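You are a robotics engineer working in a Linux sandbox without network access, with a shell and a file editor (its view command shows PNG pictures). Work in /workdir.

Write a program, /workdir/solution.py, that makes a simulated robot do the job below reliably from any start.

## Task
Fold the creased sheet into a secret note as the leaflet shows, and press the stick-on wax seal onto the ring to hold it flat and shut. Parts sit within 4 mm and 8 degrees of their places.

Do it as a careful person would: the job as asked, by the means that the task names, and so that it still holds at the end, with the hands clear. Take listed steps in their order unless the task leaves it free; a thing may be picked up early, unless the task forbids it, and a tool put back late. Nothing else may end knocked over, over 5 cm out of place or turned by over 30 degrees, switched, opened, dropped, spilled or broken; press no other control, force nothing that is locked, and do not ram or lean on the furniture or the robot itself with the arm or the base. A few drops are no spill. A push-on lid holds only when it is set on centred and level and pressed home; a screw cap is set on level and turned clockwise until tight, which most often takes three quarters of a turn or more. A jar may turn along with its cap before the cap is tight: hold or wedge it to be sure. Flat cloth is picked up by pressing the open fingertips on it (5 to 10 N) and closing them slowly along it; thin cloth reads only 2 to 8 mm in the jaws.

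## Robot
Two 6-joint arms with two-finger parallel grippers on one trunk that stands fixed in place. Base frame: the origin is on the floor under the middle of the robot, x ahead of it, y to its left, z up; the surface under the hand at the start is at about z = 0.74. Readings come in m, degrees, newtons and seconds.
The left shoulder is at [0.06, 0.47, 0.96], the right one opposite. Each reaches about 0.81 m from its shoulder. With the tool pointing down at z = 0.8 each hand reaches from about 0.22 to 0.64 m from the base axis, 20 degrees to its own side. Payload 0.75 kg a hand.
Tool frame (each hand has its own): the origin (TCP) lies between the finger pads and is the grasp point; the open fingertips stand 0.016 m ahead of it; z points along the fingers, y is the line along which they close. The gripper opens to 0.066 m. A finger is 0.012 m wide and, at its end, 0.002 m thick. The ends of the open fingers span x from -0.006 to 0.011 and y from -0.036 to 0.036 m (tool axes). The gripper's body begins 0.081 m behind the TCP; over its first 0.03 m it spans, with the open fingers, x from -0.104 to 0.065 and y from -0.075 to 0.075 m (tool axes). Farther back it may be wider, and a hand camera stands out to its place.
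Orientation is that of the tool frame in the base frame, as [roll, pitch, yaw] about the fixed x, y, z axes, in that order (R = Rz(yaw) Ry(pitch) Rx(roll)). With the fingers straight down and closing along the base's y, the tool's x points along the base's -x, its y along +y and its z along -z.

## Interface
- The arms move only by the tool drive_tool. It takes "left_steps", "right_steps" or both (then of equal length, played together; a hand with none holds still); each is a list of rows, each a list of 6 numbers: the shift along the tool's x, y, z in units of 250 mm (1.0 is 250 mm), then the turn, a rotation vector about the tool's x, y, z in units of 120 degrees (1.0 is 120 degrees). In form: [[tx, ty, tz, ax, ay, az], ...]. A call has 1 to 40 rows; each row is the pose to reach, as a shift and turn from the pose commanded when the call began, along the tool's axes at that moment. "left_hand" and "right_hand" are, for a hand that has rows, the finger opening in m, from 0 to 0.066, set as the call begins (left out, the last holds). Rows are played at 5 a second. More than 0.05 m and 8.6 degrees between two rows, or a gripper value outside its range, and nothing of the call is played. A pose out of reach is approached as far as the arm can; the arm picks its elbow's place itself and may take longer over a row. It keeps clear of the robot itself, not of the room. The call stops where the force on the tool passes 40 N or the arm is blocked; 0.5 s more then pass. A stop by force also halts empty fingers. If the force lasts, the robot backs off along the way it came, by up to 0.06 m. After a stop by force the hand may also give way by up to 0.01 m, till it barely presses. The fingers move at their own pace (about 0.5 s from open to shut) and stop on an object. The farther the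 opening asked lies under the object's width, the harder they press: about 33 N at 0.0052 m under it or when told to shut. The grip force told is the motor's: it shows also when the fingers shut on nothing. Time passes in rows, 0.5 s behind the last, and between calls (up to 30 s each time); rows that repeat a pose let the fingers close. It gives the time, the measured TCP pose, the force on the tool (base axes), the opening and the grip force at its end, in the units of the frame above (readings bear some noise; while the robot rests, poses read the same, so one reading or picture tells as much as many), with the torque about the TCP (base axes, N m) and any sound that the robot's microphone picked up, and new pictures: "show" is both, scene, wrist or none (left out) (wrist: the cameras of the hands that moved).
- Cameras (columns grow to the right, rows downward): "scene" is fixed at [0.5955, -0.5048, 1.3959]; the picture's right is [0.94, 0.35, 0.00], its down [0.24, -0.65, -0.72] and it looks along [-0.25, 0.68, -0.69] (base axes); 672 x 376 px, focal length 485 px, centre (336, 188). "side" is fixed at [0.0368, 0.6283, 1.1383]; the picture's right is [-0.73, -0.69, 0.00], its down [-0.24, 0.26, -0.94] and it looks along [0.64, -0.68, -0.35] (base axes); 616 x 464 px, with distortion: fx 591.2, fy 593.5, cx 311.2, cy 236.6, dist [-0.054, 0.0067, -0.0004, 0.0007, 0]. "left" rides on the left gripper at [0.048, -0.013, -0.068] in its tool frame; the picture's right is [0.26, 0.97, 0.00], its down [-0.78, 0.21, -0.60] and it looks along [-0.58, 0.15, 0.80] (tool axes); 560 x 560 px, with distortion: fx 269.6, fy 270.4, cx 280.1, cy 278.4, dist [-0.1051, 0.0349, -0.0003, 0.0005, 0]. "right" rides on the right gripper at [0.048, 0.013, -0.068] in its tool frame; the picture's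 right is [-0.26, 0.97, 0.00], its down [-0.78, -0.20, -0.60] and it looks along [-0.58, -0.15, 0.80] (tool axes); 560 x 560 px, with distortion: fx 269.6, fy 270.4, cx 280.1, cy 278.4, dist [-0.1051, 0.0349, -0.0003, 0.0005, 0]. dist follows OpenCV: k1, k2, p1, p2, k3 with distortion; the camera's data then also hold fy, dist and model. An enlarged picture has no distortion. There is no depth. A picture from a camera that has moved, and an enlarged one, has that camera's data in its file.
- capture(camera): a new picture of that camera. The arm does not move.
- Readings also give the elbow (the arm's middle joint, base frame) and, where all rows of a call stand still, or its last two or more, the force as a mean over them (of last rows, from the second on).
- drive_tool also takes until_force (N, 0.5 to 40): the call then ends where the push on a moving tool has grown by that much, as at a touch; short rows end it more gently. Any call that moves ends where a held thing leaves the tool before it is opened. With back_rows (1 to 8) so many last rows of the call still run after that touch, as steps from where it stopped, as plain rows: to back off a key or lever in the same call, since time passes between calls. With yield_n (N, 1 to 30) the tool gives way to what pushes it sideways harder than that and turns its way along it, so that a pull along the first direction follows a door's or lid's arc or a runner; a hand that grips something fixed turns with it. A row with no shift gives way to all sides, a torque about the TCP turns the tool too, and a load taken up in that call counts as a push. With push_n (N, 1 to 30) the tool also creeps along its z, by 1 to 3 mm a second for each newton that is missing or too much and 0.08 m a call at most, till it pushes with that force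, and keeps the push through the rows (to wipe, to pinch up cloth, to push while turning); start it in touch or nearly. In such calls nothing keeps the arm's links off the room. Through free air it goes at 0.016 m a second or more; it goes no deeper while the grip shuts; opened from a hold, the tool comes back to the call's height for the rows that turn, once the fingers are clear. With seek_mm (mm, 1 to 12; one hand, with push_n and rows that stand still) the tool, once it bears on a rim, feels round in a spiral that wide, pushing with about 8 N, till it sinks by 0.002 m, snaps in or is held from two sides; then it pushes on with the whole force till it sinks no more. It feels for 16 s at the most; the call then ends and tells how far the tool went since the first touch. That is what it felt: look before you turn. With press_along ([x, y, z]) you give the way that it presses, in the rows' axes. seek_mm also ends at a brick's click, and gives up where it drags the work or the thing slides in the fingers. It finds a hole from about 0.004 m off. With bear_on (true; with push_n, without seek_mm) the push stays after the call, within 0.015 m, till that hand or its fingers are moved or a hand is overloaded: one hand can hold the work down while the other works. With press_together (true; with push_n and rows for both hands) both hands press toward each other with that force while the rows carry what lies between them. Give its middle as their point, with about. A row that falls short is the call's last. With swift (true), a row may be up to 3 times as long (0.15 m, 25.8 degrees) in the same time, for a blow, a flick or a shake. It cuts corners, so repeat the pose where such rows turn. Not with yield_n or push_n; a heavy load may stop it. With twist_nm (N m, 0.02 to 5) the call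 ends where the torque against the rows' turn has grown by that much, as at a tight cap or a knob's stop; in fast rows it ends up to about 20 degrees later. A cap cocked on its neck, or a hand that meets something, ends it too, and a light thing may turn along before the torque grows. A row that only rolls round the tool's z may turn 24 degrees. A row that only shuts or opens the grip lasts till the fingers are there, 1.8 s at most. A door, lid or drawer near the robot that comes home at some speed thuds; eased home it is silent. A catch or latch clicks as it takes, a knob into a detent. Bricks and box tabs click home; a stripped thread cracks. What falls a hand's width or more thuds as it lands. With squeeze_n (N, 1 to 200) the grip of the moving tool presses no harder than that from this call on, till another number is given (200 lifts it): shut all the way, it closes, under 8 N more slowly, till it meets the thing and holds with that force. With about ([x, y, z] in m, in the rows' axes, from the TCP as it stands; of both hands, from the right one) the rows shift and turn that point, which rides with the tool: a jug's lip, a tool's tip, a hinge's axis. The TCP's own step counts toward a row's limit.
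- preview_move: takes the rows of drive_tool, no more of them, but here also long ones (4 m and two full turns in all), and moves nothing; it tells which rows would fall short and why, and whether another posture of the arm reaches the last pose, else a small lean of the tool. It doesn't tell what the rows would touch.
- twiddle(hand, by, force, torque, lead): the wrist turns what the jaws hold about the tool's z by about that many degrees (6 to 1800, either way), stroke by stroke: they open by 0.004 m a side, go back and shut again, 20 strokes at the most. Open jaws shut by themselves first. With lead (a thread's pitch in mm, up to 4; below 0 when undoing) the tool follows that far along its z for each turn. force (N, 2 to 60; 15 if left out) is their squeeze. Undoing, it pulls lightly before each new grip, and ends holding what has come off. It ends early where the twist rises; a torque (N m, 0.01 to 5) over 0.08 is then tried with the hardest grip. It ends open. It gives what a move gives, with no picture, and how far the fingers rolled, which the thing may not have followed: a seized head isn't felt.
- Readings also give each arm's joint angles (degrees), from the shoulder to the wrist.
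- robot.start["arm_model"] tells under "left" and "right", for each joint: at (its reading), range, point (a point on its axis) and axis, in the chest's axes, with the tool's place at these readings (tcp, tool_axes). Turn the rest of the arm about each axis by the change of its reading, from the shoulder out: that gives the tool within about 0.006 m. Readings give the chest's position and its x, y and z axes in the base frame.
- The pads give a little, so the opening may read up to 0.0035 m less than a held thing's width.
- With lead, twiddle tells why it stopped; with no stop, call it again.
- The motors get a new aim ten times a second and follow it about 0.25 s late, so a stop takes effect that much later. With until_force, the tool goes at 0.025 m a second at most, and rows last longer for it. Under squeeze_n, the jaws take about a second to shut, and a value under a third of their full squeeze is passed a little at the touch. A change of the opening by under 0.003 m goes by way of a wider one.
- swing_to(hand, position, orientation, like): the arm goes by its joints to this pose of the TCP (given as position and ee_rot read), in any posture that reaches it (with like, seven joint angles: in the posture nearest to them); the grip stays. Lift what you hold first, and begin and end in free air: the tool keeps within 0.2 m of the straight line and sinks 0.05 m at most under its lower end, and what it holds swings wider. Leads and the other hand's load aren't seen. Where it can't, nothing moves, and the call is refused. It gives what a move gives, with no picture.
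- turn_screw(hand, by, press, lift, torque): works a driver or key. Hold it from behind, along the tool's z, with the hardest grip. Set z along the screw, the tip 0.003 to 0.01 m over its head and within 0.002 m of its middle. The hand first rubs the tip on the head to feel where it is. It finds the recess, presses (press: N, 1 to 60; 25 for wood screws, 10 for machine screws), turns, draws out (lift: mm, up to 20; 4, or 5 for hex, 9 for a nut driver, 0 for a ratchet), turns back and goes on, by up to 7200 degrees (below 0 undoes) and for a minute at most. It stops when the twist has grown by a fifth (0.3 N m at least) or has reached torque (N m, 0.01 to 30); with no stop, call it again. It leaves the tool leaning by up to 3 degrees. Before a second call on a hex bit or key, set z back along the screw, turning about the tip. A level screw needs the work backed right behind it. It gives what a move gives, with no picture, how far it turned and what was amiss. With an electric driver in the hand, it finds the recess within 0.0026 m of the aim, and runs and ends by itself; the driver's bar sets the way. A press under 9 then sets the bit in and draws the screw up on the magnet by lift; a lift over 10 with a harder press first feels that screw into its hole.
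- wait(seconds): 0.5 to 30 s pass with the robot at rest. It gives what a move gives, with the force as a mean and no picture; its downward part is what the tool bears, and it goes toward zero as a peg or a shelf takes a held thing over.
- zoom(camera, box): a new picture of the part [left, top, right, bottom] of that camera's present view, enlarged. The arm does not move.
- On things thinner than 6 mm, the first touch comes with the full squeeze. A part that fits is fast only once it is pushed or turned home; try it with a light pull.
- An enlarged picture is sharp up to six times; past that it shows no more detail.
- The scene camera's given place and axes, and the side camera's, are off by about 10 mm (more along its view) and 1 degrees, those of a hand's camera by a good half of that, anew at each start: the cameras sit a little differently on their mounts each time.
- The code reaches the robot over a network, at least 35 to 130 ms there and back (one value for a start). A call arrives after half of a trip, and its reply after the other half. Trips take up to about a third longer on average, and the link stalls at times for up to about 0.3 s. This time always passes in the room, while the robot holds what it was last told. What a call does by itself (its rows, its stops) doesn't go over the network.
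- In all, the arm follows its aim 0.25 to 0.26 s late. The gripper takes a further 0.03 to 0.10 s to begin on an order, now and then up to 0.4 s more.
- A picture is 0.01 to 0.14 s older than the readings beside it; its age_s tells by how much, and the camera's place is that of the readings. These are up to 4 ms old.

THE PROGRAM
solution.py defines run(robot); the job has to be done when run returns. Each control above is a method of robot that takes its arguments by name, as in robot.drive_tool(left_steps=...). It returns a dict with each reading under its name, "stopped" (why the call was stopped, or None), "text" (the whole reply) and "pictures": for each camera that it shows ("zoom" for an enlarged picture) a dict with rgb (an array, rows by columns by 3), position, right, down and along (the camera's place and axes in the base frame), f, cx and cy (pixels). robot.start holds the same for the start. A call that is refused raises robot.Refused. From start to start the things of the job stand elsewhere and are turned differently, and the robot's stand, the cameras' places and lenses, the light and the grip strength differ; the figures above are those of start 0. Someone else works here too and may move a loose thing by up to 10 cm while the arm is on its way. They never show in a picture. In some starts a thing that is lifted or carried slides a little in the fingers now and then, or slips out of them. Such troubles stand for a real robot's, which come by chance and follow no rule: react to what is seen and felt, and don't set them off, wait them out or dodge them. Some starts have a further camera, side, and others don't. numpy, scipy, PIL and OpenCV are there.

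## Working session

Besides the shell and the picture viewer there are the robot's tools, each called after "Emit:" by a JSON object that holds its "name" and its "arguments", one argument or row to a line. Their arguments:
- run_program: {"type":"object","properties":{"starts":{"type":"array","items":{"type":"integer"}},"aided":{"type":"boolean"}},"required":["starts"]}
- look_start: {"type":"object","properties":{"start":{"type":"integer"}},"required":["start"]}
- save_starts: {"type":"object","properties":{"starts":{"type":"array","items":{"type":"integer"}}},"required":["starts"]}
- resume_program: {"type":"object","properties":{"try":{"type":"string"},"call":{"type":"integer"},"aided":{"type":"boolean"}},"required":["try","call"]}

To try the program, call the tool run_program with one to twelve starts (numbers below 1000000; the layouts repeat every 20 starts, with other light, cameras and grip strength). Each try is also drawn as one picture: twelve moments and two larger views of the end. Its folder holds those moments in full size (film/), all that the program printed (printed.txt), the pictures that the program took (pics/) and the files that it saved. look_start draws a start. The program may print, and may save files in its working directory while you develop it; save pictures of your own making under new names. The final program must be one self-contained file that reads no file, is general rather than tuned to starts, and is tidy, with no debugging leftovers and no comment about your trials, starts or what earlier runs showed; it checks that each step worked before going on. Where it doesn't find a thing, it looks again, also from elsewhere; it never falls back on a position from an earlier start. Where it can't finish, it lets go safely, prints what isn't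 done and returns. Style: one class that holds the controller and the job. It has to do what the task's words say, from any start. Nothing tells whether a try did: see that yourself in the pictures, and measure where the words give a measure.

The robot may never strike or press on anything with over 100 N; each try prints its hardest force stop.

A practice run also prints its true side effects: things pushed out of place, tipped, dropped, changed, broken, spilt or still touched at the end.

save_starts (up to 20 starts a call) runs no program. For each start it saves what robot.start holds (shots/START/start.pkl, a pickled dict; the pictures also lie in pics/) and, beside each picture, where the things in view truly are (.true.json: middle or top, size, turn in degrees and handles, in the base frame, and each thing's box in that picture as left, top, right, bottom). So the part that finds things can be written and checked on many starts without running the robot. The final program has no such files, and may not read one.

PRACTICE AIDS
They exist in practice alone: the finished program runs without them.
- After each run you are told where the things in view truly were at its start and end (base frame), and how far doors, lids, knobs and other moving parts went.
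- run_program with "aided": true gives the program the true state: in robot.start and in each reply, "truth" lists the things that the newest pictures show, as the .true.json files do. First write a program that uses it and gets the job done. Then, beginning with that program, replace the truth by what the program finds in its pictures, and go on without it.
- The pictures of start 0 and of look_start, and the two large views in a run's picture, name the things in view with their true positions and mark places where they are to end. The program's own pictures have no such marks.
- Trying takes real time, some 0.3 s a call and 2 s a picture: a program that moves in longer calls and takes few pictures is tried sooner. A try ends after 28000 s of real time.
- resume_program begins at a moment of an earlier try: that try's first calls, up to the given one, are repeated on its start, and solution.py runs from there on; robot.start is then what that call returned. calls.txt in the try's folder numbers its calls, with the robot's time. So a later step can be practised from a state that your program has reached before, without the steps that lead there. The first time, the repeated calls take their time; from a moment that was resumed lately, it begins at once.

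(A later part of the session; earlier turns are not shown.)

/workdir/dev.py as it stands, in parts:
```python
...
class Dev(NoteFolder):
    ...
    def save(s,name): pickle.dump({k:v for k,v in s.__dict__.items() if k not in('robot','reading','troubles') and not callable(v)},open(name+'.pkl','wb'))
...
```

Emit:
{"name": "resume_program", "arguments": {
  "try": "075_start1056",
  "call": 264
}}

```text
start 1056: the program ran to its end; ended at 523 s after 0 calls; force stops 0; side effects: wj note is still touched; wj note flap is still touched; wj note left is still touched; picture: runs/079_start1056/film.png
truly, at the start (base frame, m): creased sheet middle [0.364, 0.035, 0.74], turned -91.0 degrees; stick-on wax seal middle [0.319, -0.23, 0.787], turned -114.0 degrees; seal holder middle [0.348, -0.243, 0.762], turned -114.0 degrees; creased sheet front flap middle [0.289, 0.037, 0.75], turned to 17.8 degrees (shut 180.0, open 0.0); creased sheet hem middle [0.436, 0.034, 0.749], turned to 19.9 degrees (shut 180.0, open 0.0); creased sheet left corner middle [0.274, 0.155, 0.751], turned to -16.0 degrees (shut -180.0, open 0.0); creased sheet right corner middle [0.269, -0.08, 0.751], turned to -16.0 degrees (shut -180.0, open 0.0); leaflet middle [0.614, -0.008, 0.873], turned -79.0 degrees; grooved post middle [0.33, -0.465, 0.785], turned -180.0 degrees; grooved post middle [0.265, -0.465, 0.785], turned 0.0 degrees; grooved post middle [0.33, -0.53, 0.785], turned -90.0 degrees; post box roof middle [0.46, -0.495, 0.765], turned -90.0 degrees; grooved post middle [0.265, -0.53, 0.785], turned -90.0 degrees
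truly, at the end (base frame, m): creased sheet middle [0.359, -0.061, 0.74], turned -7.0 degrees; stick-on wax seal middle [0.319, -0.23, 0.787], turned -114.0 degrees; creased sheet left corner middle [0.261, -0.069, 0.741], turned to -180.1 degrees (shut -180.0, open 0.0); creased sheet front flap middle [0.357, -0.075, 0.74], turned to 180.1 degrees (shut 180.0, open 0.0); creased sheet right corner middle [0.475, -0.074, 0.745], turned to -16.1 degrees (shut -180.0, open 0.0); creased sheet hem middle [0.368, 0.011, 0.748], turned to 16.8 degrees (shut 180.0, open 0.0); seal holder middle [0.348, -0.243, 0.762], turned -114.0 degrees; leaflet middle [0.615, -0.008, 0.873], turned -79.0 degrees; grooved post middle [0.33, -0.465, 0.785], turned -180.0 degrees; grooved post middle [0.265, -0.465, 0.785], turned 0.0 degrees; post box roof middle [0.46, -0.495, 0.765], turned -90.0 degrees; grooved post middle [0.33, -0.53, 0.785], turned -90.0 degrees
truly, parts that move: creased sheet front flap turns from 180 (shut) to 0 (open) degrees: 17.8 at the start, 16.6 to 180.1 on the way, 180.1 at the end; creased sheet hem turns from 180 (shut) to 0 (open) degrees: 19.9 at the start, 8.1 to 23.3 on the way, 16.8 at the end; creased sheet left corner turns from -180 (shut) to 0 (open) degrees: -16 at the start, -180.1 to -16 on the way, -180.1 at the end; creased sheet right corner turns from -180 (shut) to 0 (open) degrees: -16 at the start, -16.2 to -16 on the way, -16.1 at the end
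t: 522.9
left_position: [0.2441, -0.0822, 0.7597]
left_ee_rot: [-166.1, 15.2, 130.3]
left_contact_force: [0.6, -2.5, 19.3]
left_gripper_width: 0.0
left_grasp_force: 17.5
left hand out of reach, approached as far as the arm can: row 6 (row 6: the arm would meet the robot's body; short by 0.006 m and 1.0 degrees)
right_position: [0.4142, -0.1051, 0.7614]
right_ee_rot: [152.9, -1.6, 172.7]
right_contact_force: [-5.1, -6.9, 22.3]
right_gripper_width: 0.0
right_grasp_force: 17.6
```

Emit:
{"name": "resume_program", "arguments": {
  "try": "075_start1056",
  "call": 307
}}

```text
start 1056: the program ran to its end; ended at 608 s after 0 calls; force stops 0; side effects: wj note is still touched; wj note flap is still touched; wj note left is still touched; picture: runs/080_start1056/film.png
truly, at the start (base frame, m): creased sheet middle [0.364, 0.035, 0.74], turned -91.0 degrees; stick-on wax seal middle [0.319, -0.23, 0.787], turned -114.0 degrees; seal holder middle [0.348, -0.243, 0.762], turned -114.0 degrees; creased sheet front flap middle [0.289, 0.037, 0.75], turned to 17.8 degrees (shut 180.0, open 0.0); creased sheet hem middle [0.436, 0.034, 0.749], turned to 19.9 degrees (shut 180.0, open 0.0); creased sheet left corner middle [0.274, 0.155, 0.751], turned to -16.0 degrees (shut -180.0, open 0.0); creased sheet right corner middle [0.269, -0.08, 0.751], turned to -16.0 degrees (shut -180.0, open 0.0); leaflet middle [0.614, -0.008, 0.873], turned -79.0 degrees; grooved post middle [0.33, -0.465, 0.785], turned -180.0 degrees; grooved post middle [0.265, -0.465, 0.785], turned 0.0 degrees; grooved post middle [0.33, -0.53, 0.785], turned -90.0 degrees; post box roof middle [0.46, -0.495, 0.765], turned -90.0 degrees; grooved post middle [0.265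, -0.53, 0.785], turned -90.0 degrees
truly, at the end (base frame, m): creased sheet middle [0.356, -0.067, 0.74], turned -9.0 degrees; stick-on wax seal middle [0.319, -0.23, 0.787], turned -114.0 degrees; creased sheet left corner middle [0.258, -0.072, 0.741], turned to -180.1 degrees (shut -180.0, open 0.0); creased sheet front flap middle [0.354, -0.082, 0.741], turned to 180.1 degrees (shut 180.0, open 0.0); creased sheet right corner middle [0.472, -0.084, 0.745], turned to -16.1 degrees (shut -180.0, open 0.0); creased sheet hem middle [0.367, 0.004, 0.748], turned to 16.9 degrees (shut 180.0, open 0.0); seal holder middle [0.348, -0.243, 0.762], turned -114.0 degrees; leaflet middle [0.615, -0.008, 0.873], turned -79.0 degrees; grooved post middle [0.33, -0.465, 0.785], turned -180.0 degrees; grooved post middle [0.265, -0.465, 0.785], turned 0.0 degrees; post box roof middle [0.46, -0.495, 0.765], turned -90.0 degrees; grooved post middle [0.33, -0.53, 0.785], turned -90.0 degrees; grooved post middle [0.265, -0.53, 0.785], turned -90.0 degrees
truly, parts that move: creased sheet front flap turns from 180 (shut) to 0 (open) degrees: 17.8 at the start, 17.8 to 180.1 on the way, 180.1 at the end; creased sheet hem turns from 180 (shut) to 0 (open) degrees: 19.9 at the start, 16.8 to 19.9 on the way, 16.9 at the end; creased sheet left corner turns from -180 (shut) to 0 (open) degrees: -16 at the start, -180.1 to -16 on the way, -180.1 at the end; creased sheet right corner turns from -180 (shut) to 0 (open) degrees: -16 at the start, -16.1 to -16 on the way, -16.1 at the end
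t: 608.3
left_position: [0.2405, -0.0807, 0.7598]
left_ee_rot: [-165.7, 15.0, 127.6]
left_contact_force: [0.0, -2.1, 6.7]
left_gripper_width: 0.0
left_grasp_force: 17.5
left hand out of reach, approached as far as the arm can: row 4 (row 4: the arm would meet the robot's body; short by 0.005 m and 1.0 degrees)
right_position: [0.3831, -0.1028, 0.764]
right_ee_rot: [156.3, -14.3, 173.2]
right_contact_force: [0.7, 1.8, 14.9]
right_gripper_width: 0.0
right_grasp_force: 16.3
```

Emit:
{"name": "resume_program", "arguments": {
  "try": "075_start1060",
  "call": 334
}}

```text
start 1060: the program ran to its end; ended at 694 s after 0 calls; force stops 0; side effects: wj note left is still touched; picture: runs/081_start1060/film.png
truly, at the start (base frame, m): creased sheet middle [0.486, 0.108, 0.74], turned 97.0 degrees; stick-on wax seal middle [0.503, -0.147, 0.787], turned -65.0 degrees; grooved post middle [0.315, -0.365, 0.785], turned 0.0 degrees; grooved post middle [0.38, -0.365, 0.785], turned 180.0 degrees; creased sheet hem middle [0.414, 0.099, 0.749], turned to 19.9 degrees (shut 180.0, open 0.0); seal holder middle [0.531, -0.133, 0.762], turned -65.0 degrees; grooved post middle [0.315, -0.43, 0.785], turned -90.0 degrees; grooved post middle [0.38, -0.43, 0.785], turned -90.0 degrees; post box roof middle [0.51, -0.395, 0.765], turned -90.0 degrees; creased sheet left corner middle [0.592, 0.003, 0.751], turned to -16.0 degrees (shut -180.0, open 0.0); creased sheet front flap middle [0.561, 0.117, 0.75], turned to 17.8 degrees (shut 180.0, open 0.0)
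truly, at the end (base frame, m): creased sheet middle [0.331, 0.092, 0.74], turned 4.0 degrees; stick-on wax seal middle [0.503, -0.147, 0.787], turned -65.0 degrees; creased sheet left corner middle [0.238, 0.065, 0.741], turned to -180.1 degrees (shut -180.0, open 0.0); creased sheet front flap middle [0.333, 0.077, 0.741], turned to 180.1 degrees (shut 180.0, open 0.0); creased sheet hem middle [0.326, 0.163, 0.749], turned to 19.5 degrees (shut 180.0, open 0.0); creased sheet right corner middle [0.429, 0.08, 0.746], turned to -161.6 degrees (shut -180.0, open 0.0); seal holder middle [0.531, -0.133, 0.762], turned -65.0 degrees; grooved post middle [0.315, -0.365, 0.785], turned 0.0 degrees; grooved post middle [0.38, -0.365, 0.785], turned 180.0 degrees
truly, parts that move: creased sheet hem turns from 180 (shut) to 0 (open) degrees: 19.9 at the start, 19 to 19.9 on the way, 19.5 at the end; creased sheet left corner turns from -180 (shut) to 0 (open) degrees: -16 at the start, -180.1 to -16 on the way, -180.1 at the end; creased sheet front flap turns from 180 (shut) to 0 (open) degrees: 17.8 at the start, 16.8 to 180.1 on the way, 180.1 at the end; creased sheet right corner turns from -180 (shut) to 0 (open) degrees: -16 at the start, -180.1 to -16 on the way, -161.6 at the end
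t: 694.1
left_position: [0.3278, 0.3105, 0.966]
left_ee_rot: [176.1, 1.3, 175.2]
left_contact_force: [1.7, -0.5, -2.4]
left_gripper_width: 0.0662
left_grasp_force: 0.0
right_position: [0.2416, 0.0466, 0.7523]
right_ee_rot: [165.1, 16.0, -128.8]
right_contact_force: [-0.7, 0.5, 7.3]
right_gripper_width: 0.0
right_grasp_force: 25.8
right hand out of reach, approached as far as the arm can: row 2 (row 2: the arm would meet the robot's body; short by 0.004 m and 0.0 degrees)
```

```bash
cd /workdir && cp old/v074/core.py solution.py && cmp solution.py runs/075_start1060/solution.py && echo "tested program restored"
```

```text
tested program restored
```

```bash
cd /workdir && sed -n 392,450p runs/075_start1054/calls.txt | tr '\n' ';'; echo; python3 - <<'EOF'
import glob, re
from PIL import Image, ImageDraw
run="runs/075_start1054"
caps=[(int(l.split()[0]),l.split()[1]) for l in open(f"{run}/calls.txt") if "capture" in l]
num=lambda p:int(re.search(r"/(\d+)_[a-z]+\.png",p).group(1))
pics=sorted((p for p in glob.glob(f"{run}/pics/*.png") if num(p)>0), key=num)
sel=[(c,p) for c,p in zip(caps,pics) if 392<c[0]<475 and "right" in p][:8]
m=Image.new("RGB",(480*4,960))
for i,(c,p) in enumerate(sel):
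    im=Image.open(p).convert("RGB").resize((480,480)); ImageDraw.Draw(im).text((5,5),f"call {c[0]}  {c[1]} s",fill=(255,255,0)); m.paste(im,(480*(i%4),480*(i//4)))
m.save("pics/e1054.png")
EOF
```

```text
392 786.9 s drive_tool;393 787.8 s drive_tool;394 789.4 s drive_tool;395 789.5 s capture;396 791.3 s drive_tool;397 791.3 s capture;398 792.5 s drive_tool;399 793.4 s drive_tool;400 794.4 s drive_tool;401 795.4 s drive_tool;402 796.4 s drive_tool;403 797.3 s drive_tool;404 798.3 s drive_tool;405 799.3 s drive_tool;406 800.9 s drive_tool;407 800.9 s capture;408 802.0 s drive_tool;409 802.1 s capture;410 803.2 s drive_tool;411 804.1 s drive_tool;412 805.1 s drive_tool;413 806.1 s drive_tool;414 807.1 s drive_tool;415 808.1 s drive_tool;416 809.8 s drive_tool;417 810.6 s swing_to;418 815.2 s drive_tool;419 816.6 s drive_tool;420 818.3 s drive_tool;421 819.1 s swing_to;422 823.7 s drive_tool;423 824.5 s drive_tool;424 828.5 s drive_tool;425 828.5 s capture;426 833.7 s drive_tool;427 837.3 s drive_tool;428 837.4 s capture;429 842.0 s drive_tool;430 843.5 s drive_tool;431 843.6 s capture;432 850.4 s drive_tool;433 852.9 s drive_tool;434 853.0 s capture;435 854.7 s drive_tool;436 856.5 s drive_tool;437 857.4 s drive_tool;438 858.4 s drive_tool;439 859.5 s drive_tool;440 861.2 s drive_tool;441 865.9 s drive_tool;442 867.2 s drive_tool;443 868.6 s drive_tool;444 868.7 s capture;445 870.5 s drive_tool;446 870.6 s capture;447 871.7 s drive_tool;448 872.7 s drive_tool;449 873.6 s drive_tool;450 874.6 s drive_tool;
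```

View /workdir/pics/e1054.png

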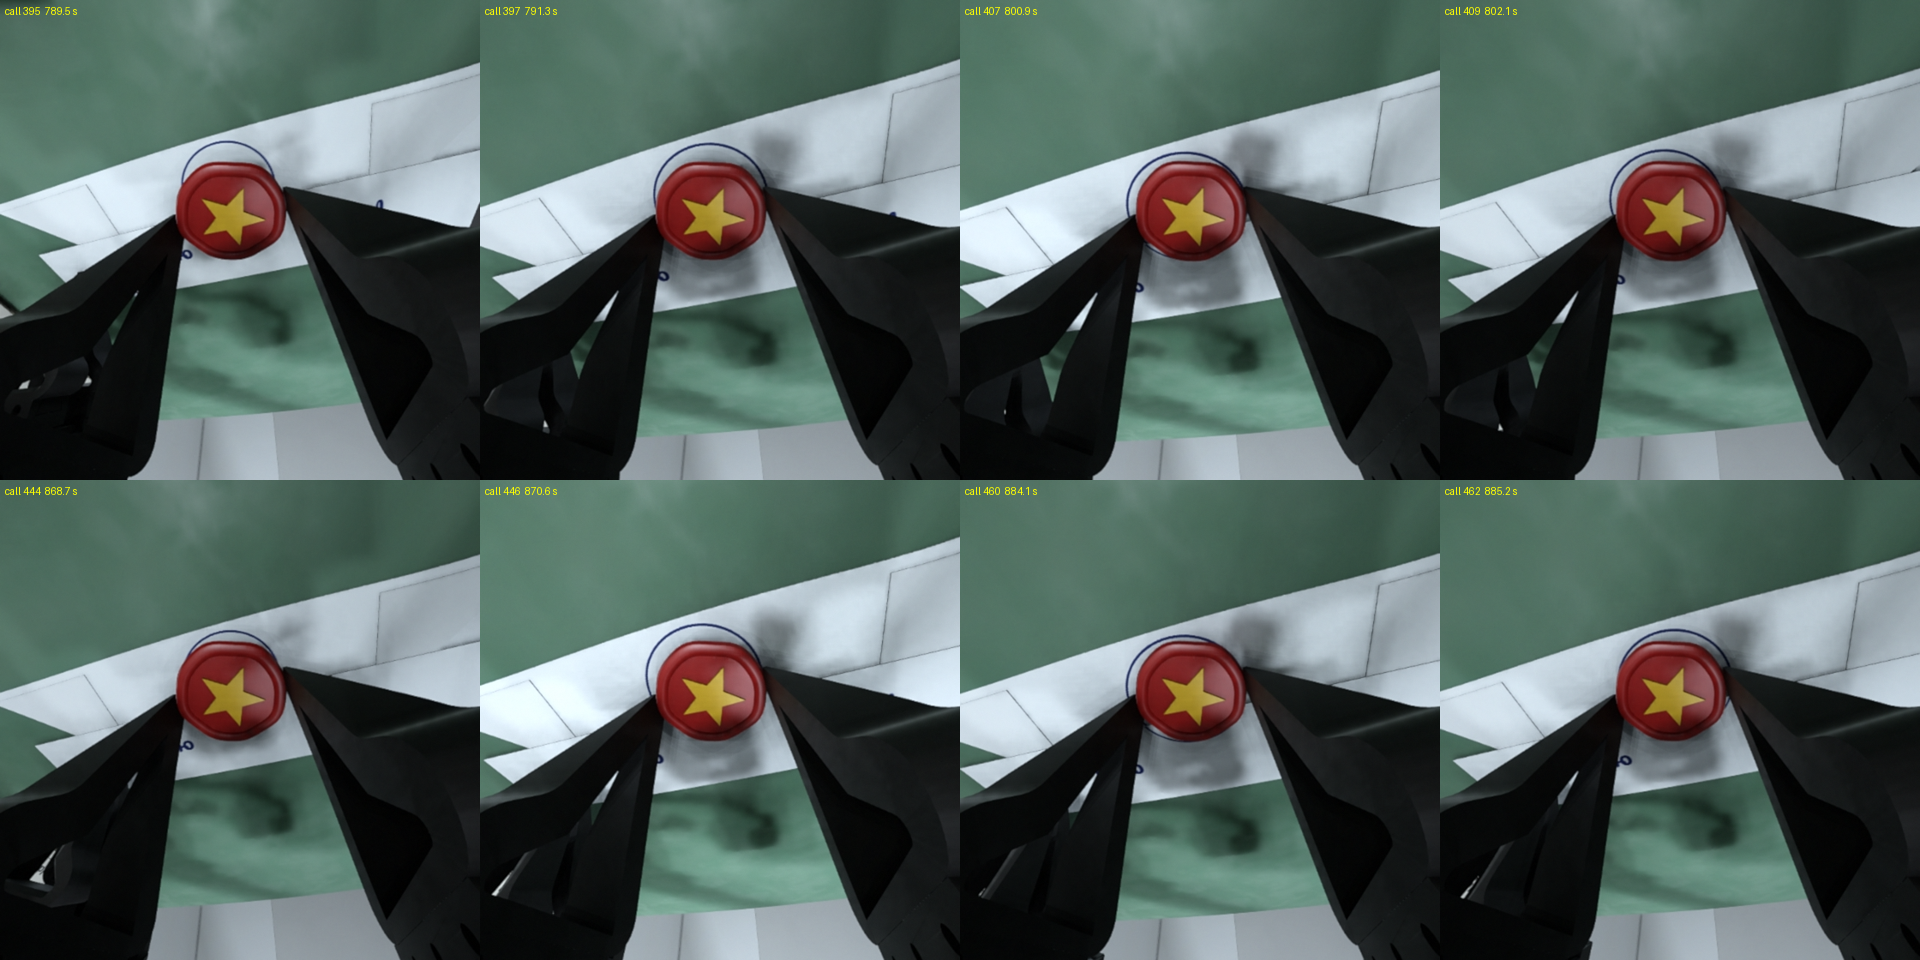

